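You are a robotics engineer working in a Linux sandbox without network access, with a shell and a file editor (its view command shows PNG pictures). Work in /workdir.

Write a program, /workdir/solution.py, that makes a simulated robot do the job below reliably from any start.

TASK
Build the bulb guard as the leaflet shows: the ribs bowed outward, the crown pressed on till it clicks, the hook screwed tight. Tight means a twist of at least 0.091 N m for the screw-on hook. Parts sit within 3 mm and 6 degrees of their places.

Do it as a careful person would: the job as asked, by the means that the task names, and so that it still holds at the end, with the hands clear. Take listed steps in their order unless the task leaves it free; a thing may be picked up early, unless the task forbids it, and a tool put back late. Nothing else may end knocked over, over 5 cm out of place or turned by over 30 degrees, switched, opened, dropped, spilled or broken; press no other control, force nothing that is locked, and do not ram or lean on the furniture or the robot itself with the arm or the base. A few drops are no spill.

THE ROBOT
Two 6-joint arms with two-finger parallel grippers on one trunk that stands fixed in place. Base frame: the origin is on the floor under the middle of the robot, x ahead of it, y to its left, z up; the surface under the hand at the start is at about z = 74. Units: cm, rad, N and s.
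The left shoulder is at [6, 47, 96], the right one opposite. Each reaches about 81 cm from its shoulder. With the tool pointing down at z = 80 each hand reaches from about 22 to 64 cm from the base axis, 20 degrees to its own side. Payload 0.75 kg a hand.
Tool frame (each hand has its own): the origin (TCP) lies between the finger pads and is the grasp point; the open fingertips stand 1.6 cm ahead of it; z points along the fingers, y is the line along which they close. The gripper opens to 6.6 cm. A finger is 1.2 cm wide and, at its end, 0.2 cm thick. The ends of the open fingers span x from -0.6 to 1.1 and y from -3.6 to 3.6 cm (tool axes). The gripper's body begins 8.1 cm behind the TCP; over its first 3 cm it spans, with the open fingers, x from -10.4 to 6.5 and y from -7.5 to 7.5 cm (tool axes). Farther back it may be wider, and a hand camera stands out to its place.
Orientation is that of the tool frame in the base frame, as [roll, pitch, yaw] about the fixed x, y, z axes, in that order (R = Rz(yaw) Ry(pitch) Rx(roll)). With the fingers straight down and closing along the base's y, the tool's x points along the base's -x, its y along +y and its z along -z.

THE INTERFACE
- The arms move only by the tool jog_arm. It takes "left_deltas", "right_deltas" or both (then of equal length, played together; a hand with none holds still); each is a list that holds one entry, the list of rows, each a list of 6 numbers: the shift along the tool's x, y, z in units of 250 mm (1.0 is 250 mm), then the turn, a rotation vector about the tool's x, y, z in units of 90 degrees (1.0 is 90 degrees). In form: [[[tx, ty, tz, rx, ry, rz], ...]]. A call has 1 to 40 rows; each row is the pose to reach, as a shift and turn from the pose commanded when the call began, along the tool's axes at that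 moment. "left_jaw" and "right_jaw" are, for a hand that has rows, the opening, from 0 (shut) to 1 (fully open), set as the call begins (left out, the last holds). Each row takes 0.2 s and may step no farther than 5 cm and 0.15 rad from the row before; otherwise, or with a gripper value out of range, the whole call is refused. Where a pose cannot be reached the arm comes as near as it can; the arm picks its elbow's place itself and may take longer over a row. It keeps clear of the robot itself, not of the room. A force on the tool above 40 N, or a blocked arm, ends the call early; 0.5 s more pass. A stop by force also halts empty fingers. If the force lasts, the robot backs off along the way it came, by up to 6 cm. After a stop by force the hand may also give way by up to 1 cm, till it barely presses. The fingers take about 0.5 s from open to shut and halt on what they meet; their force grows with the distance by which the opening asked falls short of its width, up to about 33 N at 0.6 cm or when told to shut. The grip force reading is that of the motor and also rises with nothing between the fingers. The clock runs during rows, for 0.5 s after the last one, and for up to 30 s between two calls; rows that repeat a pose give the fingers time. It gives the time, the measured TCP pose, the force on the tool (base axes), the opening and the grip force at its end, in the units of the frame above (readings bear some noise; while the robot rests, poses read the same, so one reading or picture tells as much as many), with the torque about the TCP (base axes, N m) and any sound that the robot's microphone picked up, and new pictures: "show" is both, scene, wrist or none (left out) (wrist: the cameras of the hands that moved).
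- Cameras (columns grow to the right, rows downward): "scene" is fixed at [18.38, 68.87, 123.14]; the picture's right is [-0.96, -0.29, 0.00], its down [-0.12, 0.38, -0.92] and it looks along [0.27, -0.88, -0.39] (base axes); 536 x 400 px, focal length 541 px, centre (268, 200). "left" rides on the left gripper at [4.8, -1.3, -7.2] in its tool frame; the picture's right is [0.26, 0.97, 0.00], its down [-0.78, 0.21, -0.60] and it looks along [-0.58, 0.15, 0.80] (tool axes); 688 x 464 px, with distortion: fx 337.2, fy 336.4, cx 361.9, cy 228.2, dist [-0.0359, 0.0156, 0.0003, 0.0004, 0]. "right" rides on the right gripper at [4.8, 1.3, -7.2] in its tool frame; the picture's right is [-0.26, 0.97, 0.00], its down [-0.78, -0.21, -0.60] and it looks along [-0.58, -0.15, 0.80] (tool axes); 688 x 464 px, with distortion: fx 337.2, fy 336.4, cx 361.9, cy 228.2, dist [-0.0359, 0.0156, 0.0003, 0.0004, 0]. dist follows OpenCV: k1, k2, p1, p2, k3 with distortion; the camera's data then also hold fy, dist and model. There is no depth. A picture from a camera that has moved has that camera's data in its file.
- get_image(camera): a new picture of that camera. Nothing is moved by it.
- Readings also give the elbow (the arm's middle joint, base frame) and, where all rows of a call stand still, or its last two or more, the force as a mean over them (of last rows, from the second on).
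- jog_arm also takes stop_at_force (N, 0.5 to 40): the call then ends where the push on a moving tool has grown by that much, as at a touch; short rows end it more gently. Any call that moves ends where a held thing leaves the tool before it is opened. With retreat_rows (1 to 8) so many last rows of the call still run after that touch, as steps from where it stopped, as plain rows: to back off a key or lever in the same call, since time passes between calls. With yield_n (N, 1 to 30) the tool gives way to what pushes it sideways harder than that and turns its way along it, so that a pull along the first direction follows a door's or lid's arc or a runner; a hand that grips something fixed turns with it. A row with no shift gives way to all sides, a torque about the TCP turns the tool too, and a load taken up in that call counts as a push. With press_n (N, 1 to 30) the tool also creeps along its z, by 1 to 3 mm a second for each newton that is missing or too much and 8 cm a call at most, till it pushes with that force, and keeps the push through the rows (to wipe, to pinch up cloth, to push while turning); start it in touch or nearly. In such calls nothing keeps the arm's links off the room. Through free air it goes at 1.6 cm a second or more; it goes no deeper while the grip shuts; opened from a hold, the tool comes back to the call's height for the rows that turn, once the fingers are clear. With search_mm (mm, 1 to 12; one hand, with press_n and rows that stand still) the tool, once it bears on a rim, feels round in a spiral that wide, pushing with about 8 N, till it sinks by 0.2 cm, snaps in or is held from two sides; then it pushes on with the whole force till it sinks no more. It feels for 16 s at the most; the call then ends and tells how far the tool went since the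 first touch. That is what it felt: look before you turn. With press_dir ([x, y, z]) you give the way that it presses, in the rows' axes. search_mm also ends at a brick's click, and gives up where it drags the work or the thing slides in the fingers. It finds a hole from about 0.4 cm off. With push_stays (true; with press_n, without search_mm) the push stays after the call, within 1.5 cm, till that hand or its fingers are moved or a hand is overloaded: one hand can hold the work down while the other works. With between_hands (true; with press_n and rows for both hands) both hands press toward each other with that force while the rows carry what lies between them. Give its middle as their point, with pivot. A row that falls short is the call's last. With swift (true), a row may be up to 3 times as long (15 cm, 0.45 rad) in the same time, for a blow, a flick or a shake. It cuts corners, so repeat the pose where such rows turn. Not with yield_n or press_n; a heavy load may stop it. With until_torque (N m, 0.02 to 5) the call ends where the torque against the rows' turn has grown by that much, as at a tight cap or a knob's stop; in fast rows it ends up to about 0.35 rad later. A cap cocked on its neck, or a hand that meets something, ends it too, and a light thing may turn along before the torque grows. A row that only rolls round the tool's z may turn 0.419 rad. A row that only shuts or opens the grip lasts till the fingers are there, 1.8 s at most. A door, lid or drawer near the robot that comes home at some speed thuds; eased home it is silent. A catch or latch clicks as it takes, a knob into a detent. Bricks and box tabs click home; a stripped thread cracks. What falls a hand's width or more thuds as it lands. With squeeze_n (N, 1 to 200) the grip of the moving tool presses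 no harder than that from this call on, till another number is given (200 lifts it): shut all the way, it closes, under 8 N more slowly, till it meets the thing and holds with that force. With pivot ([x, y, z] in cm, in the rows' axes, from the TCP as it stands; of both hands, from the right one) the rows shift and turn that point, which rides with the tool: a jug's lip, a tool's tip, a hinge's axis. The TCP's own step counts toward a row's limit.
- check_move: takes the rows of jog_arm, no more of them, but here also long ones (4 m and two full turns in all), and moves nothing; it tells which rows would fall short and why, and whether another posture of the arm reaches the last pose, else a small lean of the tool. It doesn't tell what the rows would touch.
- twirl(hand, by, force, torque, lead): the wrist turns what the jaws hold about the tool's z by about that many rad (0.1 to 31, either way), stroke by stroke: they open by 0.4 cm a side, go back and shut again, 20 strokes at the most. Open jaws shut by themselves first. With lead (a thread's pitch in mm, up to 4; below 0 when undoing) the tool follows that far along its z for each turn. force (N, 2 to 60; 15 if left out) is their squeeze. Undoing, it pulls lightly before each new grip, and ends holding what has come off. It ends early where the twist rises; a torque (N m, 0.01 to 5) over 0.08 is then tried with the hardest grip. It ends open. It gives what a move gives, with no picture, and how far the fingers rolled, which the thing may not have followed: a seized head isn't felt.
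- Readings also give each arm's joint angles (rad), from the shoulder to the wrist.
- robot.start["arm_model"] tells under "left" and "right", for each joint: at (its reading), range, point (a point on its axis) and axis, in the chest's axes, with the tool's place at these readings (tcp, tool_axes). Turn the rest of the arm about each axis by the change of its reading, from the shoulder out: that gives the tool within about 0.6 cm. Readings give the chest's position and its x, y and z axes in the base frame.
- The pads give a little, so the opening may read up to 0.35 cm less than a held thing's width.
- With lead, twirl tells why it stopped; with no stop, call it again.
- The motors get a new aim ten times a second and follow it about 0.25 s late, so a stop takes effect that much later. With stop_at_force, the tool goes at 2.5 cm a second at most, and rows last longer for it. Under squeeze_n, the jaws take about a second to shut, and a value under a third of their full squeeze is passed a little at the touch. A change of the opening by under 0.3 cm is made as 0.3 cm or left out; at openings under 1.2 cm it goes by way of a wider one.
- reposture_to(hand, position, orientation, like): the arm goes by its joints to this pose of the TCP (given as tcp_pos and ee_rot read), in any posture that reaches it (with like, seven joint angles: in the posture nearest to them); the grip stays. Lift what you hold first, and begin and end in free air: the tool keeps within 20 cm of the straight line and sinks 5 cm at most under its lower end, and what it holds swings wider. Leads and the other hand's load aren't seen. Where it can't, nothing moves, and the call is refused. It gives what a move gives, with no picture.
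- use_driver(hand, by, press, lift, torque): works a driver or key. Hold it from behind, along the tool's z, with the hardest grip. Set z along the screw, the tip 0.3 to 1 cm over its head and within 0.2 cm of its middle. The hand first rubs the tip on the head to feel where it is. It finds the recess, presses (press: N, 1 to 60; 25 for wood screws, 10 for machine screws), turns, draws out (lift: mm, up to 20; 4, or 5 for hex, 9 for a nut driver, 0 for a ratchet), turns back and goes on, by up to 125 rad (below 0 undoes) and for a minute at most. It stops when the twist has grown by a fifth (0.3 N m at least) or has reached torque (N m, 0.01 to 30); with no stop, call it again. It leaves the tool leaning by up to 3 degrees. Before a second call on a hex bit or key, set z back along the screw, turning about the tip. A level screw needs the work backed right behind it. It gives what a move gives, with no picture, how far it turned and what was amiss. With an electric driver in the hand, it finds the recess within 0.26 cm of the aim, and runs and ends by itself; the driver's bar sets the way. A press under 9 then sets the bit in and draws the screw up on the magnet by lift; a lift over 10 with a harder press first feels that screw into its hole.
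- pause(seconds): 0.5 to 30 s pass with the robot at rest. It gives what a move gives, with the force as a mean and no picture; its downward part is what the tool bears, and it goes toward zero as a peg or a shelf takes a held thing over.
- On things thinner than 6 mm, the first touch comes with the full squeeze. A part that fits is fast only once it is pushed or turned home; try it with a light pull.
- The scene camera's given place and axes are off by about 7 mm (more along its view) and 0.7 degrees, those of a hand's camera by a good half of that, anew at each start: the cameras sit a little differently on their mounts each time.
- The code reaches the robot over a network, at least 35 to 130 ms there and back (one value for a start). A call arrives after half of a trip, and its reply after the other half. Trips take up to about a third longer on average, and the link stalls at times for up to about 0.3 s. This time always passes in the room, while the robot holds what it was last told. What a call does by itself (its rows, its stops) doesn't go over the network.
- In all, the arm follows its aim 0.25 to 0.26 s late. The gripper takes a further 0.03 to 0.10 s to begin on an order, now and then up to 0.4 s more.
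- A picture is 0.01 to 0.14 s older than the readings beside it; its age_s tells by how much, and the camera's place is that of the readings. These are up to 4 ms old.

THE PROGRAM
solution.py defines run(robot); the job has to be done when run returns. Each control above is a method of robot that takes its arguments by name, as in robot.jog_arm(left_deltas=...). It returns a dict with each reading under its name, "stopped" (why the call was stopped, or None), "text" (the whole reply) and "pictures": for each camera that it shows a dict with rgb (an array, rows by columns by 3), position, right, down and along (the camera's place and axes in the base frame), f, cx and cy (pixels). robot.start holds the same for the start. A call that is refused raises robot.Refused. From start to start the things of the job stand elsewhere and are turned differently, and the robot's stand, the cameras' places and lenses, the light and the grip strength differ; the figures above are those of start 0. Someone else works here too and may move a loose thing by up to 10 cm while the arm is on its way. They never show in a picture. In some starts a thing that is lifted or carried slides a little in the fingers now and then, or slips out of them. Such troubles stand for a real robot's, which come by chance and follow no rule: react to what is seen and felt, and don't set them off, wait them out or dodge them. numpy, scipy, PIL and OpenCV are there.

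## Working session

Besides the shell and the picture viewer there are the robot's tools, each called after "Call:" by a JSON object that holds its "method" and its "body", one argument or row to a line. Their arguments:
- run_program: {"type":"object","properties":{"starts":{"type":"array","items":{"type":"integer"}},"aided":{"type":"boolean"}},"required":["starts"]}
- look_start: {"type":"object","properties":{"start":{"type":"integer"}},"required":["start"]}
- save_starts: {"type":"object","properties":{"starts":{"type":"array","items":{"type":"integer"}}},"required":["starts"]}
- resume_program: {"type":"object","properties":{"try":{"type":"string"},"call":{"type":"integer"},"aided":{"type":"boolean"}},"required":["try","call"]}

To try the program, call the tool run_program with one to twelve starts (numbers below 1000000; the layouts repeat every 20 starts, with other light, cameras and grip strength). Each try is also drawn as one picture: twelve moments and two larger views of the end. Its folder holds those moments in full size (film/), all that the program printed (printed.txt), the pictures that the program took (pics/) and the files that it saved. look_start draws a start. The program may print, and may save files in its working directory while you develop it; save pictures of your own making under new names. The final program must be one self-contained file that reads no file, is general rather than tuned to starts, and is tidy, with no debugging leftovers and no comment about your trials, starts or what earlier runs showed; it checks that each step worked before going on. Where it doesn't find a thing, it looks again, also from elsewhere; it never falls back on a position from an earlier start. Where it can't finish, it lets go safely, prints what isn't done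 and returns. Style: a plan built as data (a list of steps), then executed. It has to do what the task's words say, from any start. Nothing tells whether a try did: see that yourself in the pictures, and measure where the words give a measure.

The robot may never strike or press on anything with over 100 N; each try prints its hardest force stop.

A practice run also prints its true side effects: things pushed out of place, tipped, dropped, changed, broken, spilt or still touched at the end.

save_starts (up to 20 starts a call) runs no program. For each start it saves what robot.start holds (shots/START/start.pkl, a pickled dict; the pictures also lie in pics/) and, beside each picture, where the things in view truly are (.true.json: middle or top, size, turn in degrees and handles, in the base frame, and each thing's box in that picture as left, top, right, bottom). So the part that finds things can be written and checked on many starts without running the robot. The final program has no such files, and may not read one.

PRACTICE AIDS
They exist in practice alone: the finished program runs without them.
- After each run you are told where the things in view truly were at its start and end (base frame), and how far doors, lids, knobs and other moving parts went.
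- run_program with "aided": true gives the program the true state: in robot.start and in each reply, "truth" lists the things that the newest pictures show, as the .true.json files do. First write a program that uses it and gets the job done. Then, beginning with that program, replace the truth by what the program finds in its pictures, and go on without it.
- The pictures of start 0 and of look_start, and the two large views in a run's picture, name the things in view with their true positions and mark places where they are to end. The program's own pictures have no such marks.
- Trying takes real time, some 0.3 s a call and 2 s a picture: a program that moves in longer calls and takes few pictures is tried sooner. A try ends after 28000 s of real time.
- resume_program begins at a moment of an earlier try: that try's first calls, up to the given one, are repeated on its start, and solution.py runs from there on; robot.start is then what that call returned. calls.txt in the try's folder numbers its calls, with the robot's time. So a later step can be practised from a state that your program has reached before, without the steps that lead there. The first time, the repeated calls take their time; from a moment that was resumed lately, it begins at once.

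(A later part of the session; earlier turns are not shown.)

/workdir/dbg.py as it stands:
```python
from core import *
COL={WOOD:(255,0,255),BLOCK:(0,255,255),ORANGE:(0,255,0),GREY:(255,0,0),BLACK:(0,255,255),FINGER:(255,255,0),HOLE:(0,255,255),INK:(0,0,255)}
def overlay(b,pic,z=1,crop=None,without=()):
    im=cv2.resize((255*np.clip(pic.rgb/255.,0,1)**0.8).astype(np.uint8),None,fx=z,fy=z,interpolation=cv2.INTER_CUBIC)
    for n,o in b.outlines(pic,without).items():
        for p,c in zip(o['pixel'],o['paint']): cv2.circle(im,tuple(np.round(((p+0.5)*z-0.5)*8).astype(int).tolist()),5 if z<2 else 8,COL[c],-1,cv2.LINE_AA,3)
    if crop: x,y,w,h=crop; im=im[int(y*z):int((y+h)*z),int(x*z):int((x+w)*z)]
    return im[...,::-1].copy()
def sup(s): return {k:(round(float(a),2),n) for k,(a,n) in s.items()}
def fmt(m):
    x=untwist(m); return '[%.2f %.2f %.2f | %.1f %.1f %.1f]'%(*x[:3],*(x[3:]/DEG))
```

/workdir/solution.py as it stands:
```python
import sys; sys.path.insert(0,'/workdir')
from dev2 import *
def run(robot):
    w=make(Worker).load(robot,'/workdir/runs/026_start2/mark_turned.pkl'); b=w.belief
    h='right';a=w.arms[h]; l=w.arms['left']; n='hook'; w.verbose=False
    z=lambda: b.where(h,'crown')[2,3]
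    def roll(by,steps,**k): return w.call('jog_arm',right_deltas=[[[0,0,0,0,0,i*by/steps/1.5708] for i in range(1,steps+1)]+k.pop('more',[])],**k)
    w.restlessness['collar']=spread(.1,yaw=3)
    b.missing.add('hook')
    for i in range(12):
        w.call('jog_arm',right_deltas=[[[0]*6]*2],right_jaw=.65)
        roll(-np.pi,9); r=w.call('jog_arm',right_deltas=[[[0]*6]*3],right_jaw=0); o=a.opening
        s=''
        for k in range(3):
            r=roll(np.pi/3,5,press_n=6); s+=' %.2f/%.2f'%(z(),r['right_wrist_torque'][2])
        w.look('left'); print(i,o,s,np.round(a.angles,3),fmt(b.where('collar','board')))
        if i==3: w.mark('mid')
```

```bash
cd /workdir && ls && wc -l src/*.py dev2.py solution.py && cat build.py && cat src/a_geometry.py
```

```text
__pycache__
an1.py
an2.py
an3.py
ba.pkl
ba.py
bench.py
build.py
core.py
dbg.py
dev.py
dev2.py
fing.pkl
fing.py
kin.py
mont.py
my
pics
plot.py
rp.sh
runs
shapes.py
shots
solution.py
src
start0
t1.py
t2.py
t3.py
t4.py
t5.py
t6.py
t7.py
vis.py
zoom.py
  236 src/a_geometry.py
  168 src/b_pictures.py
  249 src/c_belief.py
  130 src/d_arm.py
  177 src/e_cell.py
  191 src/f_job.py
   51 dev2.py
   17 solution.py
 1219 total
import glob
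src='\n\n'.join(open(f).read() for f in sorted(glob.glob('/workdir/src/*.py')))
open('/workdir/core.py','w').write(src)
import itertools

import cv2
import numpy as np
from scipy.spatial import cKDTree
from scipy.spatial.transform import Rotation

# ---------------------------------------------------------------- poses (cm, rad)

DEG = np.pi / 180
DOWN = np.diag([-1.0, 1.0, -1.0])


def skew(w):
    return np.array([[0, -w[2], w[1]], [w[2], 0, -w[0]], [-w[1], w[0], 0]], float)


def rotation(w):
    angle, k = np.linalg.norm(w), skew(w)
    if angle < 1e-9:
        return np.eye(3) + k
    return np.eye(3) + np.sin(angle) / angle * k + (1 - np.cos(angle)) / angle**2 * k @ k


def pose(turn=None, at=(0, 0, 0)):
    m = np.eye(4)
    m[:3, 3] = at
    if turn is not None:
        m[:3, :3] = turn
    return m


def shift(x=0.0, y=0.0, z=0.0):
    return pose(None, (x, y, z))


def about(axis, degrees):
    return pose(rotation(np.eye(3)["xyz".index(axis)] * degrees * DEG))


def inverse(m):
    return pose(m[:3, :3].T, -m[:3, :3].T @ m[:3, 3])


def twist(x):
    return pose(rotation(x[3:]), x[:3])


def untwist(m):
    return np.r_[m[:3, 3], Rotation.from_matrix(m[:3, :3]).as_rotvec()]


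def adjoint(m):
    turn = m[:3, :3]
    return np.block([[turn, skew(m[:3, 3]) @ turn], [np.zeros((3, 3)), turn]])


def apply(m, points):
    return np.asarray(points, float) @ m[:3, :3].T + m[:3, 3]


def squared_up(axes):
    u, _, v = np.linalg.svd(np.array(axes, float).T)
    return u @ v


def between(a, b, t):
    step = untwist(inverse(a) @ b)
    return a @ twist(step * t)


def heading(m):
    return np.arctan2(m[1, 0], m[0, 0]) / DEG


def tilt(m):
    return np.arccos(np.clip(m[2, 2], -1, 1)) / DEG


def wrapped(degrees, period=360):
    return (degrees + period / 2) % period - period / 2


def spread(xy=0.0, z=0.0, tip=0.0, yaw=0.0):
    """Standard deviations of a pose, from cm and degrees."""
    return np.array([xy, xy, z, tip * DEG, tip * DEG, yaw * DEG])


# ---------------------------------------------------------------- shapes of the parts

WOOD, BLOCK, ORANGE, GREY, BLACK, FINGER, HOLE, INK, ROOM = range(9)


class Mesh:
    """Quad surfaces, each a grid of rings with one paint, and flat marks drawn on them."""

    def __init__(self, surfaces, marks=(), floor=False):
        verts, faces, paint, edges = [], [], [], []
        for grid, colour in surfaces:
            rows, cols = grid.shape[:2]
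            i, j = [a.ravel() for a in np.indices((rows - 1, cols))]
            k = (j + 1) % cols
            quads = np.c_[i * cols + j, i * cols + k, (i + 1) * cols + k, (i + 1) * cols + j]
            quads += sum(map(len, verts))
            face = i * cols + j + len(paint)
            edges.append(np.c_[quads[:, 1], quads[:, 2], face, face - j + k])
            edges.append(np.c_[quads[:, 2], quads[:, 3], face, face + cols][i < rows - 2])
            verts.append(grid.reshape(-1, 3))
            faces.append(quads)
            paint += [colour] * len(quads)
        self.verts, self.faces, self.edges = np.vstack(verts), np.vstack(faces), np.vstack(edges)
        self.paint, self.floor = np.array(paint), floor
        corners = self.verts[self.faces]
        normal = np.cross(corners[:, 2] - corners[:, 0], corners[:, 3] - corners[:, 1])
        self.normal = normal / (np.linalg.norm(normal, axis=1)[:, None] + 1e-12)
        self.centre = corners.mean(1)
        self.sharp = (self.normal[self.edges[:, 2]] * self.normal[self.edges[:, 3]]).sum(1) < 0.6
        self.starts = np.vstack([self.verts[self.edges[:, 0]]] + [p for p, _ in marks])
        self.ends = np.vstack([self.verts[self.edges[:, 1]]] + [np.roll(p, -1, 0) for p, _ in marks])
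        self.edge_paint = np.concatenate([self.paint[self.edges[:, 2]]] + [[c] * len(p) for p, c in marks])
        along = np.vstack([self.starts + t * (self.ends - self.starts) for t in (0, 0.25, 0.5, 0.75)])
        self.cloud = along[np.unique(np.round(along / 0.6), axis=0, return_index=True)[1]]


def circle(radius, z, n=40):
    angle = np.arange(n) * 2 * np.pi / n
    radius = radius * (1 + (np.pi / n) ** 2 / 3)
    return np.c_[radius * np.cos(angle), radius * np.sin(angle), np.full(n, z)]


def lathe(profile, n=40):
    return np.array([circle(radius, z, n) for radius, z in profile])


def rect(x0, x1, y0, y1, z):
    return np.array([[x0, y0, z], [x1, y0, z], [x1, y1, z], [x0, y1, z]], float)


def capped(rings):
    first, last = [np.tile(ring.mean(0), (len(ring), 1)) for ring in (rings[0], rings[-1])]
    return np.array([first, *rings, last])


def box(x0, x1, y0, y1, z0, z1):
    return capped([rect(x0, x1, y0, y1, z0), rect(x0, x1, y0, y1, z1)])


def sweep(path, section):
    """A section (across, y) drawn along a path in the x-z plane."""
    path = np.array(path, float)
    way = np.diff(path, axis=0)
    way /= np.linalg.norm(way, axis=1)[:, None]
    mitre = np.vstack([way[:1], way[:-1] + way[1:], way[-1:]])
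    mitre /= (mitre * np.vstack([way, way[-1:]])).sum(1)[:, None]
    return capped([np.c_[p[0] + section[:, 0] * u[1], section[:, 1], p[1] - section[:, 0] * u[0]]
                   for p, u in zip(path, mitre)])


def rounded(path, cut):
    path = np.array(path, float)
    out = [path[0]]
    for a, b, c in zip(path, path[1:], path[2:]):
        p, q = [b + (end - b) / np.linalg.norm(end - b) * cut for end in (a, c)]
        out += [(1 - t) ** 2 * p + 2 * t * (1 - t) * b + t * t * q for t in (0, 0.33, 0.67, 1)]
    return out + [path[-1]]


TIP = np.array([0.36, 0.0, 1.68])  # midway between the fingertips, in the tool frame
BOARD_HALF = (15.5, 37.0)
HOLDERS = [(-6.0, 20.5), (-6.0, 26.7), (-6.0, 32.9), (-7.0, -20.5), (-7.0, -26.7), (-7.0, -32.9)]
COLLAR_TOP, SLOT_RADIUS = 1.6, 3.0
RIB_LINE = [(0, 0), (0, 2.67), (2.2, 5.5), (2.2, 9.45), (0.48, 11.96), (0.48, 13.8)]


def board_mesh():
    xs, ys = np.linspace(-1, 1, 7) * BOARD_HALF[0], np.linspace(-1, 1, 14) * BOARD_HALF[1]
    rim = np.array([(x, ys[0]) for x in xs[:-1]] + [(xs[-1], y) for y in ys[:-1]]
                   + [(x, ys[-1]) for x in xs[:0:-1]] + [(xs[0], y) for y in ys[:0:-1]])
    levels = [(0, -2.1), (1, -2.1)] + [(scale, 0) for scale in (1, 0.8, 0.6, 0.4, 0.2, 0)]
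    rings = np.array([np.c_[rim * scale, np.full(len(rim), z)] for scale, z in levels])
    return Mesh([(rings, WOOD)], [(circle(4.655, 0, 48), INK)], floor=True)


def finger_mesh(opening):
    """Both fingers: the tapering tips, and behind them a rough hull that only hides things."""
    surfaces = []
    for side in (1, -1):
        rings = []
        for back in (7.0, 5.3, 3.6, 1.8, 0.0):
            y = sorted(side * (opening / 2 + d) for d in (0.01 + 0.095 * back, 0.18 + 0.441 * back))
            rings.append(rect(-0.14 - 0.355 * back, 0.86 + 0.196 * back, *y, 1.68 - back))
        surfaces.append((capped(rings), FINGER))
        y = sorted(side * (opening / 2 + d) for d in (0.5, 3.7))
        surfaces.append((box(-2.6, 2.4, *y, -6.0, -4.2), ROOM))
    return Mesh(surfaces)


SLOT_MARKS = [(apply(about("z", 60 * k), rect(2.735, 3.275, -0.52, 0.52, COLLAR_TOP)), HOLE) for k in range(6)]
HOOK_ARCH = [(1.42 * np.cos(a), 3.82 + 1.42 * np.sin(a)) for a in np.linspace(-15, 195, 13) * DEG]
MESHES = {
    "board": board_mesh(),
    "holders": Mesh([(box(x - 0.97, x + 0.97, y - 1.215, y + 1.215, 0, 1.2), BLOCK) for x, y in HOLDERS]),
    "collar": Mesh([(lathe([(2.1, 0.8), (2.1, 0), (3.9, 0), (3.9, 1.6), (2.1, 1.6), (2.1, 0.8)]), ORANGE)],
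                   SLOT_MARKS),
    "bush": Mesh([(lathe([(1.7, 1), (1.7, 0), (2.05, 0), (2.05, 1.2), (2.5, 1.2), (2.5, 1.43), (2.04, 1.43),
                          (2.04, 2.47), (1.7, 2.47), (1.7, 1)], 32), BLACK)]),
    "rib": Mesh([(sweep(rounded(RIB_LINE, 0.8), rect(-0.223, 0.223, -0.5, 0.5, 0)), GREY),
                 (box(2.42, 2.92, -0.5, 0.5, 6.43, 6.775), GREY)]),
    "hoop": Mesh([(lathe([(5.55, 0.7), (5.55, 0), (5.93, 0), (5.93, 1.38), (5.55, 1.38), (5.55, 0.7)], 48),
                   ORANGE)]),
    "crown": Mesh([(lathe([(0, 0), (4.27, 0), (4.27, 1.25), (2.7, 1.25), (1.19, 1.25)]), ORANGE),
                   (lathe([(1.19, 1.25), (1.19, 2.53), (0.32, 2.53), (0.32, 3.33), (0, 3.33)], 20), ORANGE)]),
    "hook": Mesh([(lathe([(0, 0), (1.3, 0), (1.3, 1.1), (0.3, 1.46), (0.3, 2.1), (0, 2.1)], 24), BLACK),
                  (sweep(HOOK_ARCH, circle(0.3, 0, 10)), BLACK)]),
}


def round_probes(paint, inner, outer, top):
    return paint, circle(inner, top, 16), np.array([circle(outer, z, 16) for z in (0, top)])


def board_probes():
    sides = [(x * BOARD_HALF[0], y, 0, x, 0, 0) for x in (1, -1) for y in np.linspace(-33, 33, 12)]
    ends = [(x, y * BOARD_HALF[1], 0, 0, y, 0) for y in (1, -1) for x in np.linspace(-12, 12, 9)]
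    rim, outward = np.hsplit(np.array(sides + ends), 2)
    return WOOD, rim - 1.5 * outward, np.array([rim + 1.5 * outward - [0, 0, z] for z in (0, 2.1)])


# For searching: a paint, points on the thing, and for each of them two points beside it.
PROBES = {"board": board_probes(), "collar": round_probes(ORANGE, 3.4, 4.6, 1.6),
          "bush": round_probes(BLACK, 1.85, 3.1, 2.0), "hoop": round_probes(ORANGE, 5.74, 6.7, 1.0),
          "crown": round_probes(ORANGE, 3.7, 5.0, 1.25), "hook": round_probes(BLACK, 0.8, 2.0, 1.2)}


def kind(name):
    return name.split()[0]
```

```bash
cd /workdir && cat src/b_pictures.py
```

```text
# ---------------------------------------------------------------- pictures


def soft(x):
    return 0.5 + 0.5 * np.tanh(x)


def sample(image, pixels):
    pixels = np.asarray(pixels, np.float32)
    return cv2.remap(image, pixels[..., 0], pixels[..., 1], cv2.INTER_LINEAR, borderMode=cv2.BORDER_REPLICATE)


class Picture:
    """An undistorted picture with one soft mask for each paint, judged against the board's wood."""

    def __init__(self, data, camera):
        rgb = np.ascontiguousarray(data["rgb"])
        self.camera = camera
        self.size = np.array(rgb.shape[1::-1])
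        self.focal = np.array([data["f"], data.get("fy", data["f"])])
        self.centre = np.array([data["cx"], data["cy"]])
        self.read = pose(squared_up([data["right"], data["down"], data["along"]]), data["position"])
        if "dist" in data:
            lens = np.array([[self.focal[0], 0, self.centre[0]], [0, self.focal[1], self.centre[1]], [0, 0, 1]])
            maps = cv2.initUndistortRectifyMap(lens, np.array(data["dist"], float), None, lens,
                                               tuple(self.size.tolist()), cv2.CV_32FC1)
            rgb = cv2.remap(rgb, *maps, cv2.INTER_CUBIC, borderMode=cv2.BORDER_REPLICATE)
        self.rgb = cv2.GaussianBlur(rgb.astype(np.float32), (0, 0), 0.6)
        log = np.log(self.rgb + 6)
        red, blue, light = log[..., 0] - log[..., 1], log[..., 2] - log[..., 1], np.log(self.rgb.mean(2) + 6)
        wood = (red > 0.05) & (red < 0.32) & (blue < -0.22) & (blue > -0.55) & (light > 4.3)
        red, blue, light = [a - np.float32(np.median(a[wood]) if wood.sum() > 2000 else usual)
                            for a, usual in ((red, 0.18), (blue, -0.34), (light, 5.0))]
        lit = soft((light + 1.0) / 0.15)
        dark = soft((2 * np.maximum(blue - 0.05, 0) - light - 0.95) / 0.25) * soft((0.25 - red) / 0.08)
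        grey = soft((blue - 0.17) / 0.07) * soft((red + 0.35) / 0.04) * soft((-red - 0.05) / 0.06) * lit
        self.light, self.bluish = light, soft((blue - red - 0.25) / 0.15)
        self.masks = {
            ORANGE: soft((red - 0.23) / 0.07) * soft((light + 1.3) / 0.15),
            WOOD: soft((0.09 - red) / 0.04) * soft((red + 0.15) / 0.05) * soft((0.17 - blue) / 0.06) * lit,
            BLOCK: soft((red - 0.08) / 0.04) * soft((0.3 - red) / 0.05),
            HOLE: soft((-light - 0.6) / 0.25) * soft((red - 0.1) / 0.08),
            GREY: grey, BLACK: np.maximum(dark, grey), FINGER: dark}

    def pixels(self, points):
        return points[..., :2] / np.maximum(points[..., 2:], 0.5) * self.focal + self.centre

    def seek(self, outline, reach):
        """Looks along each outline sample's normal for its edge; stores where it is and how clear."""
        steps = np.arange(-reach - 3, reach + 3.01, 0.5)
        lines = outline["pixel"][:, None] + steps[:, None] * outline["normal"][:, None]
        rgb = sample(self.rgb, lines)
        slope = np.linalg.norm(rgb[:, 2:] - rgb[:, :-2], axis=2)[:, 4:-4]
        steps, score = steps[5:-5], np.zeros_like(slope)
        for paint in np.unique(outline["paint"]):
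            rows = (outline["paint"] == paint) & ~outline["plain"]
            if rows.any() and paint == INK:
                light = sample(self.light, lines[rows])
                score[rows] = (np.minimum(light[:, :-10], light[:, 10:]) - light[:, 5:-5]) / 0.25
                slope[rows] = ((light[:, :-10] + light[:, 10:]) / 2 - light[:, 5:-5]) * 100
            elif rows.any():
                for image in [self.masks[paint]] + [self.bluish] * (paint in (GREY, BLACK)):
                    mask = sample(image, lines[rows])
                    drop = (mask[:, :-10] + mask[:, 2:-8] - mask[:, 10:] - mask[:, 8:-2]) / 2
                    score[rows] = np.maximum(score[rows], drop)
        if reach <= 3:
            score = np.maximum(score, np.where(outline["plain"], 0.6, 0.35)[:, None])
        slope = np.maximum(slope, 0)
        peak = np.zeros(slope.shape, bool)
        peak[:, 1:-1] = (slope[:, 1:-1] >= slope[:, :-2]) & (slope[:, 1:-1] > slope[:, 2:])
        merit = np.clip(score, 0, 1) * slope / (slope + 8) * peak / (1 + 0.5 * (steps / reach) ** 2)
        row, best = np.arange(len(merit)), np.clip(merit.argmax(1), 1, len(steps) - 2)
        a, b, c = slope[row, best - 1], slope[row, best], slope[row, best + 1]
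        offset = steps[best] + 0.5 * np.clip(0.5 * (a - c) / np.minimum(a - 2 * b + c, -1e-6), -0.5, 0.5)
        outline["hit"] = outline["pixel"] + offset[:, None] * outline["normal"]
        outline["weight"] = (np.clip((score[row, best] - 0.2) / 0.3, 0, 1) * np.clip((b - 3) / 10, 0, 1)
                             * peak[row, best] * np.where(outline["plain"], 0.4, 1))

    def motion(self, outline, placed):
        """How far each sample moves along its normal for a twist of the thing in the camera's frame."""
        points = apply(placed, outline["point"])
        across = outline["normal"] * self.focal / points[:, 2:]
        gradient = np.c_[across, -(across * points[:, :2]).sum(1) / points[:, 2]]
        return np.c_[gradient, np.cross(points, gradient)]

    def misfit(self, outline, placed):
        return ((self.pixels(apply(placed, outline["point"])) - outline["hit"]) * outline["normal"]).sum(1)

    def best_shift(self, outlines, span):
        """The shift in pixels that best lays the outlines on their paints."""
        steps = np.arange(-span, span + 1, 2.0)
        shifts = np.array(list(itertools.product(steps, steps)))
        total = np.zeros(len(shifts))
        for outline in outlines:
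            for paint in set(outline["paint"][~outline["plain"]]) - {INK}:
                rows = np.flatnonzero((outline["paint"] == paint) & ~outline["plain"])
                worth = min(len(rows), np.sqrt(60 * len(rows)))
                rows = rows[::max(1, len(rows) // 100)]
                mask = cv2.GaussianBlur(self.masks[paint], (0, 0), 1.5)
                for side in (1, -1):
                    spots = outline["pixel"][rows] - side * 3 * outline["normal"][rows]
                    total += side * worth * sample(mask, spots + shifts[:, None]).mean(1)
        return shifts[np.argmax(total / (1 + 0.2 * (shifts**2).sum(1) / span**2))]


class Render:
    """Which face each pixel would show, for things given as name: (mesh, pose in the camera's frame)."""

    def __init__(self, picture, things):
        self.picture, self.things, self.front = picture, things, {}
        quads, order, normals, centres, owners, paints = [], [], [], [], [], []
        for number, (name, (mesh, placed)) in enumerate(things.items()):
            verts, centre = apply(placed, mesh.verts), apply(placed, mesh.centre)
            normal = mesh.normal @ placed[:3, :3].T
            self.front[name] = (normal * centre).sum(1) < 0
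            quad = picture.pixels(verts)[mesh.faces]
            shown = (self.front[name] & (verts[mesh.faces][..., 2].min(1) > 1.0)
                     & (quad.max(1) > 0).all(1) & (quad.min(1) < picture.size).all(1))
            quads.append(quad[shown])
            order.append(np.linalg.norm(centre[shown], axis=1) + 1e3 * mesh.floor)
            normals.append(normal[shown])
            centres.append(centre[shown])
            owners.append(np.full(shown.sum(), number))
            paints.append(mesh.paint[shown])
        self.normal, self.centre = np.vstack(normals + [[0, 0, -1]]), np.vstack(centres + [[0, 0, 1e4]])
        self.owner, self.paint = np.concatenate(owners + [[-1]]), np.concatenate(paints + [[ROOM]])
        self.faces = np.full(picture.size[::-1], -1, np.int32)
        quads = np.round(np.vstack(quads) * 8).astype(np.int32)
        for face in np.argsort(-np.concatenate(order)).tolist():
            cv2.fillConvexPoly(self.faces, quads[face], face, 8, 3)

    def face_at(self, pixels):
        x, y = np.clip(np.round(pixels).astype(int), 0, self.picture.size - 1).T
        return self.faces[y, x]

    def outline(self, name):
        """Samples, 3 pixels apart, of the thing's edges that nothing hides."""
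        (mesh, placed), picture = self.things[name], self.picture
        one, other = self.front[name][mesh.edges[:, 2]], self.front[name][mesh.edges[:, 3]]
        marks = apply(placed, mesh.starts[len(one):]) @ placed[:3, 2] < 0
        chosen = np.flatnonzero(np.r_[(one != other) | (one & other & mesh.sharp), marks]
                                & (mesh.edge_paint != ROOM))
        a, b = apply(placed, mesh.starts[chosen]), apply(placed, mesh.ends[chosen])
        run = picture.pixels(b) - picture.pixels(a)
        length = np.linalg.norm(run, axis=1) * (a[:, 2] > 1) * (b[:, 2] > 1)
        travelled = np.arange(1.5, length.sum(), 3.0)
        k = np.searchsorted(np.cumsum(length), travelled)
        share = (1 - (np.cumsum(length)[k] - travelled) / length[k])[:, None]
        edge, point = chosen[k], a[k] + share * (b[k] - a[k])
        pixel = picture.pixels(point)
        outward = np.r_[np.where(one, 1.0, -1.0), np.ones(len(marks))][edge]
        normal = np.c_[-run[k, 1], run[k, 0]] * (outward / length[k])[:, None]
        seen = (pixel > 4).all(1) & (pixel < picture.size - 5).all(1)
        for aside in (-1.5, 0.0, 2.0):
            face = self.face_at(pixel + aside * normal)
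            plane, height = (self.centre[face] * self.normal[face]).sum(1), (point * self.normal[face]).sum(1)
            behind = (1 - plane / np.minimum(height, -1e-6)) * np.linalg.norm(point, axis=1) > 0.3
            own = (self.owner[face] == list(self.things).index(name)) & (height - plane > -0.06)
            seen &= ~behind | own
        paint, ground = mesh.edge_paint[edge], self.paint[self.face_at(pixel + 2.5 * normal)]
        plain = (np.r_[one & other, np.zeros(len(marks), bool)][edge] | (ground == paint)
                 | (np.isin(ground, (BLACK, FINGER)) & np.isin(paint, (BLACK, FINGER))))
        point = mesh.starts[edge] + share * (mesh.ends[edge] - mesh.starts[edge])
        seen &= (paint != FINGER) | (~plain & (point[:, 2] > -1.5))
        # A rib's foot is easily taken for the edge of a slot, so it counts only against plain wood.
        seen &= (paint != GREY) | (point[:, 2] > 0.02) | (ground == WOOD)
        samples = dict(point=point, pixel=pixel, normal=normal, paint=paint, plain=plain)
        return {key: value[seen] for key, value in samples.items()}
```

```bash
cd /workdir && cat src/c_belief.py src/d_arm.py
```

```text
# ---------------------------------------------------------------- what is known about arms and parts

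HANDS = ("left", "right")
JOINTS = [0, 1, 3, 4, 5, 6]
WOBBLE = spread(0.15, 0.15, 0.25, 0.25)


class Chain:
    """An arm's kinematics."""

    def __init__(self, model, chest):
        self.zero, self.limits = np.array(model["at"])[JOINTS], np.array(model["range"])[JOINTS]
        self.points = np.array(model["point"])[JOINTS] + chest
        self.axes = np.array(model["axis"])[JOINTS]
        self.axes /= np.linalg.norm(self.axes, axis=1)[:, None]
        self.tool = pose(squared_up(model["tool_axes"]), np.add(model["tcp"], chest))

    def links(self, q):
        """The tool's pose, and each joint's axis and a point on it."""
        turn, at, axes, points = np.eye(3), np.zeros(3), [], []
        for axis, point, angle in zip(self.axes, self.points, q - self.zero):
            axes.append(turn @ axis)
            points.append(turn @ point + at)
            turn = turn @ rotation(axis * angle)
            at = points[-1] - turn @ point
        return pose(turn, at) @ self.tool, np.array(axes), np.array(points)

    def forward(self, q):
        return self.links(q)[0]

    def solve(self, goal, q):
        """The joint angles near q that give this pose, and by how much they miss it."""
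        scale = np.array([1, 1, 1, 20, 20, 20.0])
        for _ in range(30):
            tool, axes, points = self.links(q)
            turn = Rotation.from_matrix(goal[:3, :3] @ tool[:3, :3].T).as_rotvec()
            error = np.r_[goal[:3, 3] - tool[:3, 3], turn] * scale
            if np.linalg.norm(error) < 1e-3:
                break
            slope = np.c_[np.cross(axes, tool[:3, 3] - points), axes].T * scale[:, None]
            step = np.linalg.solve(slope.T @ slope + 0.05 * np.eye(6), slope.T @ error)
            q = q + step / max(1, np.abs(step).max() / 0.4)
            q = np.r_[np.clip(q, *self.limits.T)[:5], wrapped(q[5], 2 * np.pi)]
        return q, np.linalg.norm(error)


class Belief:
    """A tree of frames with one joint covariance (a Kalman filter).

    "left joints" holds that arm's encoder offsets, "left" is its true tool frame and carries
    "left camera" and whatever the hand holds.
    """

    def __init__(self, chains):
        self.chains, self.angles, self.opening = chains, {}, {}
        self.parent, self.local, self.block, self.cov = {}, {}, {}, np.zeros((0, 0))
        self.missing = set()
        for hand in HANDS:
            self.put(hand + " joints", None, np.zeros(6), np.full(6, 2.5 * DEG))
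            self.put(hand, hand + " joints", np.eye(4), WOBBLE)

    def put(self, name, parent, local, sigma):
        """Sets a frame afresh, forgetting what was known of it."""
        if name not in self.block:
            self.block[name] = slice(len(self.cov), len(self.cov) + 6)
            self.cov = np.pad(self.cov, (0, 6))
        block = self.block[name]
        self.parent[name], self.local[name] = parent, local
        self.cov[block], self.cov[:, block] = 0, 0
        self.loosen(name, sigma)
        self.missing.discard(name)

    def snapshot(self):
        return dict(self.parent), dict(self.local), dict(self.block), self.cov.copy(), set(self.missing)

    def restore(self, snapshot):
        self.parent, self.local, self.block, self.cov, self.missing = [part.copy() for part in snapshot]

    def things(self):
        return [name for name in self.local if kind(name) in MESHES and name not in self.missing]

    def rides_on(self, name, carrier):
        return name is not None and (name == carrier or self.rides_on(self.parent[name], carrier))

    def loosen(self, name, sigma):
        """Allows for unseen motion; that of a held part is given at the fingertips, in the tool's axes."""
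        held = kind(name) in MESHES and self.parent[name] in HANDS
        lever = adjoint(inverse(self.local[name]) @ shift(*TIP)) if held else np.eye(6)
        self.cov[self.block[name], self.block[name]] += lever @ np.diag(np.square(sigma)) @ lever.T

    def where(self, name, seen_from=None):
        if seen_from is not None:
            return inverse(self.where(seen_from)) @ self.where(name)
        if name is None:
            return np.eye(4)
        if name.endswith("joints"):
            return self.chains[kind(name)].forward(self.angles[kind(name)] + self.local[name])
        return self.where(self.parent[name]) @ self.local[name]

    def slope(self, name):
        """The frame's twist in the base frame for a change of each unknown."""
        if name is None:
            return np.zeros((6, len(self.cov)))
        slope = self.slope(self.parent[name])
        if name.endswith("joints"):
            _, axes, points = self.chains[kind(name)].links(self.angles[kind(name)] + self.local[name])
            slope[:, self.block[name]] = np.c_[np.cross(points, axes), axes].T
        else:
            slope[:, self.block[name]] = adjoint(self.where(name))
        return slope

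    def relative_slope(self, name, other):
        return adjoint(inverse(self.where(name))) @ (self.slope(name) - self.slope(other))

    def doubt(self, name, other):
        slope = self.relative_slope(name, other)
        return np.sqrt(np.abs(np.diag(slope @ self.cov @ slope.T)))

    def attach(self, name, parent, sigma):
        """From now on the frame moves with another parent."""
        change = np.eye(len(self.cov))
        change[self.block[name]] = self.relative_slope(name, parent)
        self.cov = change @ self.cov @ change.T
        self.local[name], self.parent[name] = self.where(name, parent), parent
        self.loosen(name, sigma)

    def moved(self, hand, angles):
        """New encoder readings: the part of the arm's error that depends on posture fades with travel."""
        travel = np.abs(angles - self.angles.get(hand, angles)) @ [1, 1, 1, 0.7, 0.7, 0.3]
        self.angles[hand] = angles
        keep, block = np.exp(-travel / 0.6), self.block[hand]
        self.local[hand] = twist(untwist(self.local[hand]) * keep)
        self.cov[block] *= keep
        self.cov[:, block] *= keep
        self.loosen(hand, WOBBLE * np.sqrt(1 - keep**2))
        self.loosen(hand + " joints", np.full(6, 0.05 * DEG * np.sqrt(travel)))

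    def step_from(self, origin, step):
        for name, block in self.block.items():
            self.local[name] = (origin[name] + step[block] if name.endswith("joints")
                                else origin[name] @ twist(step[block]))

    def insist(self, name, other, wanted, sigma):
        """Takes in that the frame has this pose in the other one; an infinite sigma leaves an axis free."""
        rows = np.isfinite(sigma)
        slope = self.relative_slope(name, other)[rows]
        error = untwist(inverse(self.where(name, other)) @ wanted)[rows]
        gain = self.cov @ slope.T @ np.linalg.inv(slope @ self.cov @ slope.T + np.diag(sigma[rows] ** 2))
        self.step_from(dict(self.local), gain @ error)
        self.cov = self.cov - gain @ slope @ self.cov

    def render(self, picture, without=()):
        view = inverse(self.where(picture.camera))
        meshes = {name: MESHES[kind(name)] for name in self.things()}
        meshes.update({hand: finger_mesh(self.opening[hand]) for hand in HANDS})
        return Render(picture, {name: (mesh, view @ self.where(name))
                                for name, mesh in meshes.items() if name not in without})

    def outlines(self, picture, without=()):
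        render = self.render(picture, without)
        other_hand = [hand for hand in HANDS if hand != kind(picture.camera)]
        found = {name: render.outline(name) for name in render.things if name not in other_hand}
        return {name: outline for name, outline in found.items() if len(outline["point"]) >= 6}

    def unhidden(self, picture, name):
        """How many outline samples the thing would have with nothing before it."""
        alone = Render(picture, {name: (MESHES[kind(name)], self.where(name, picture.camera))})
        return max(12, np.sum(~alone.outline(name)["plain"]))

    def pixel_slope(self, picture, name, outline):
        view = inverse(self.where(picture.camera))
        placed = view @ self.where(name)
        return picture.motion(outline, placed) @ adjoint(view) @ (self.slope(name) - self.slope(picture.camera))

    def align(self, picture, names, without, span):
        """A rough first step: shifts these things' outlines together onto their paints."""
        outlines = {name: o for name, o in self.outlines(picture, without).items() if name in names}
        if not outlines:
            return np.zeros(len(self.cov))
        offset = picture.best_shift(outlines.values(), span)
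        slope = np.vstack([self.pixel_slope(picture, name, o) for name, o in outlines.items()])
        wanted = np.concatenate([o["normal"] @ offset for o in outlines.values()])
        worth = 3 / len(wanted)
        return self.cov @ np.linalg.solve(np.eye(len(self.cov)) + worth * slope.T @ slope @ self.cov,
                                          worth * slope.T @ wanted)

    def fit(self, pictures, without=(), rough=()):
        """Lays the models' edges on the pictures' edges.

        Returns for each thing in view the share of its outline that was found, and the outline's length.
        """
        origin, step, unit = dict(self.local), np.zeros(len(self.cov)), np.eye(len(self.cov))
        for picture, (names, span) in itertools.product(pictures, rough):
            step += self.align(picture, names, without, span)
            self.step_from(origin, step)
        widest = {}
        for narrowing in (1.0, 0.65, 0.4, 0.22, 0.0, 0.0):
            if narrowing and widest and max(widest.values()) * narrowing < 2.5:
                continue
            evidence = []
            for picture in pictures:
                for name, outline in self.outlines(picture, without).items():
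                    if (picture, name) not in widest:
                        slope = self.pixel_slope(picture, name, outline)
                        widest[picture, name] = np.clip(3.5 * np.sqrt(((slope @ self.cov) * slope).sum(1).max()), 4, 16)
                    reach = max(2, round(widest[picture, name] * narrowing))
                    picture.seek(outline, reach)
                    evidence.append((picture, name, outline, reach, self.pixel_slope(picture, name, outline)))
            for tightening in (2, 3, 5):
                information, pull = np.zeros_like(unit), np.zeros(len(unit))
                for picture, name, outline, reach, slope in evidence:
                    scale = max(reach / tightening, 0.5)
                    misfit = outline["misfit"] = picture.misfit(outline, self.where(name, picture.camera))
                    weight = 0.5 * outline["weight"] / (1 + (misfit / scale) ** 2 / 2) ** 2 / max(scale, 1) ** 2
                    weight *= min(1, np.sqrt(100 / len(weight)))
                    information += slope.T @ (slope * weight[:, None])
                    pull -= slope.T @ (weight * misfit)
                cov = np.linalg.solve(unit + self.cov @ information, self.cov)
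                step = cov @ (pull + information @ step)
                self.step_from(origin, step)
        self.cov = (cov + cov.T) / 2
        tally = {}
        for _, name, outline, _, _ in evidence:
            found = (np.abs(outline["misfit"]) < 1.2) & (outline["weight"] > 0.15)
            tally[name] = np.r_[tally.get(name, []), found[~outline["plain"]]]
        return {name: (found.mean(), len(found)) for name, found in tally.items() if len(found)}

    def scan(self, picture, name, stances, xs, ys):
        """Tries the thing in each stance all over a grid in its parent's frame; returns the best poses."""
        paint, inside, outside = PROBES[kind(name)]
        view = self.where(self.parent[name], picture.camera)
        known = self.render(picture, without=[n for n in self.local if self.rides_on(n, name)])
        owners = [k for k, n in enumerate(known.things) if n != "board"]
        clear = np.pad(~np.isin(known.owner, owners)[known.faces][1:-1, 1:-1], 1).astype(np.float32)
        mask = cv2.GaussianBlur(picture.masks[paint], (0, 0), 1.0) * clear
        spots = np.array([(x, y, 0) for x in xs for y in ys])
        offsets = (spots @ view[:3, :3].T).astype(np.float32)[:, None]
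        scores = []
        for stance in stances:
            inner, outer = [picture.pixels(apply(view @ stance, p).astype(np.float32) + offsets)
                            for p in (inside, outside.reshape(-1, 3))]
            around = sample(mask, outer).reshape(len(spots), 2, -1).min(1) + 1 - sample(clear, outer[:, :len(inside)])
            scores.append((sample(mask, inner) * (1 - np.minimum(around, 1))).mean(1))
        scores, best = np.array(scores), []
        for _ in range(3):
            stance, spot = np.unravel_index(scores.argmax(), scores.shape)
            best.append((scores[stance, spot], shift(*spots[spot]) @ stances[stance]))
            scores[:, np.linalg.norm(spots - spots[spot], axis=1) < 2.5] = 0
        return best
# ---------------------------------------------------------------- moving an arm

# How far each motor's aim has to lead its joint before the joint follows, going up and going down.
LEAD = {1: np.array([3, -1, -1, 2, 8, 3]) * 1e-3, -1: np.array([-3, -36, -13, -2, -7, -3]) * 1e-3}
LEARNING = np.array([0.6, 0.7, 0.4, 0.5, 0.4, 0.5])
FULL_OPENING = 6.6


class Trouble(Exception):
    """A step did not go as planned."""


class Arm:
    """Moves one arm by its joints, leading each of them by its own friction and sag."""

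    def __init__(self, cell, hand):
        self.cell, self.belief, self.hand = cell, cell.belief, hand
        self.chain, self.camera = cell.belief.chains[hand], hand + " camera"
        self.lead = {way: lead.copy() for way, lead in LEAD.items()}
        self.aim = self.angles.copy()

    @property
    def angles(self):
        return self.belief.angles[self.hand]

    @property
    def opening(self):
        return self.belief.opening[self.hand]

    @property
    def tool(self):
        return self.belief.where(self.hand)

    def joints_for(self, goal, near=None):
        """The encoder angles that put the true tool at the goal, or None where it is out of reach."""
        offsets = self.belief.local[self.hand + " joints"]
        near = self.angles if near is None else near
        q, miss = self.chain.solve(goal @ inverse(self.belief.local[self.hand]), near + offsets)
        return q - offsets if miss < 0.02 and self.room(q - offsets) > 0 else None

    def room(self, q):
        """How much reach is left (cm), or the like for the joint that is nearest to its end."""
        points = self.chain.links(q)[2]
        stretch = np.linalg.norm(points[[2, 4]] - points[[1, 2]], axis=1).sum() - np.linalg.norm(points[4] - points[1])
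        ends = np.minimum(q - self.chain.limits[:, 0], self.chain.limits[:, 1] - q)
        return min(stretch - 0.5, 10 * (ends.min() - 0.06), 10 * (abs(q[4]) - 0.15))

    def tool_at(self, q):
        return self.chain.forward(q + self.belief.local[self.hand + " joints"]) @ self.belief.local[self.hand]

    def send(self, aims, opening=None, **options):
        origin = inverse(self.chain.forward(self.aim))
        rows = [(untwist(origin @ self.chain.forward(q)) / [25, 25, 25, *[np.pi / 2] * 3]).tolist() for q in aims]
        options[self.hand + "_deltas"] = [rows]
        if opening is not None:
            options[self.hand + "_jaw"] = float(np.clip(opening / FULL_OPENING, 0, 1))
        reply = self.cell.call("jog_arm", **options)
        self.aim = aims[-1]
        if reply["stopped"] or "press_n" in options:
            self.aim = self.angles.copy()
        return reply

    def follow(self, path, pace=2.0, free=True, least=3e-4, **options):
        """Runs through these joint angles; in free air it also learns each joint's lead."""
        aims, last, middle = [self.aim], self.angles, (self.lead[1] + self.lead[-1]) / 2
        for q in path:
            way = np.sign(q - last) * (np.abs(q - last) > least)
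            lead = np.where(way > 0, self.lead[1], np.where(way < 0, self.lead[-1], middle))
            q = np.where(way != 0, q, last)
            for aim, longest in ((last + 0.85 * lead + 0.15 * middle, 4.0), (q + lead, pace))[len(aims) > 1:]:
                step = untwist(inverse(self.chain.forward(aims[-1])) @ self.chain.forward(aim))
                count = max(np.linalg.norm(step[:3]) / longest, np.abs(aim - aims[-1]).sum() / 0.14, 1e-6)
                aims += list(np.linspace(aims[-1], aim, int(np.ceil(count)) + 1)[1:])
            last = q
        for first in range(1, len(aims), 40):
            reply = self.send(aims[first:first + 40], **options)
            if reply["stopped"]:
                raise Trouble(f"the {self.hand} arm was stopped: {reply['stopped']}")
        if free:
            for sign, lead in self.lead.items():
                learnt = np.clip(self.aim - self.angles, LEAD[sign] - 0.035, LEAD[sign] + 0.035)
                lead[way == sign] += LEARNING[way == sign] * (learnt - lead)[way == sign]
        return reply

    def line_to(self, goal, spacing=1.5):
        """Joint angles along the straight way from here to the goal."""
        here, path = self.tool, [self.angles]
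        step = untwist(inverse(here) @ goal)
        count = int(max(np.linalg.norm(step[:3]) / spacing, np.linalg.norm(step[3:]) / 0.15)) + 1
        for t in np.arange(1, count + 1) / count:
            path.append(self.joints_for(between(here, goal, t), path[-1]))
            if path[-1] is None:
                raise Trouble(f"the {self.hand} arm cannot reach {np.round(goal[:3, 3])}")
        return path[1:]

    def move(self, goal, **options):
        return self.follow(self.line_to(goal), **options)

    def nudge(self, point, target, **options):
        """Moves a point of the tool a short way to a target with the three big joints alone."""
        at = apply(self.tool, point)
        _, axes, points = self.chain.links(self.angles + self.belief.local[self.hand + " joints"])
        step = np.linalg.solve(np.cross(axes, at - points)[:3].T, target - at)
        return self.follow([self.angles + np.r_[step, 0, 0, 0]], **options)

    def settle(self, point, target, within=0.1, tries=3):
        for _ in range(tries):
            if np.linalg.norm(target - apply(self.tool, point)) > within:
                self.nudge(point, target, pace=0.5)

    def grip(self, opening, rows=3, **options):
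        """Sets the jaws (cm) while the joints rest in the middle of their friction."""
        rest = self.angles + (self.lead[1] + self.lead[-1]) / 2
        return self.send([rest] * rows, opening, **options)

    def reposture(self, q):
        """Goes to these angles by an absolute order, which also makes the motors' aim known again."""
        aim = q + (self.lead[1] + self.lead[-1]) / 2
        goal = self.chain.forward(aim)
        self.cell.call("reposture_to", hand=self.hand, position=goal[:3, 3].tolist(),
                       orientation=Rotation.from_matrix(goal[:3, :3]).as_euler("xyz").tolist(),
                       like=np.insert(aim, 2, 0).tolist())
        self.aim = aim


def upright(at, yaw=0.0, lean=0.0, toward=None):
    """A tool pose that points down; its tip is swung by lean toward an azimuth (by default the yaw)."""
    toward = yaw if toward is None else toward
    swing = about("z", toward) @ about("y", -lean) @ about("z", yaw - toward)
    return shift(*at) @ swing @ pose(DOWN)
```

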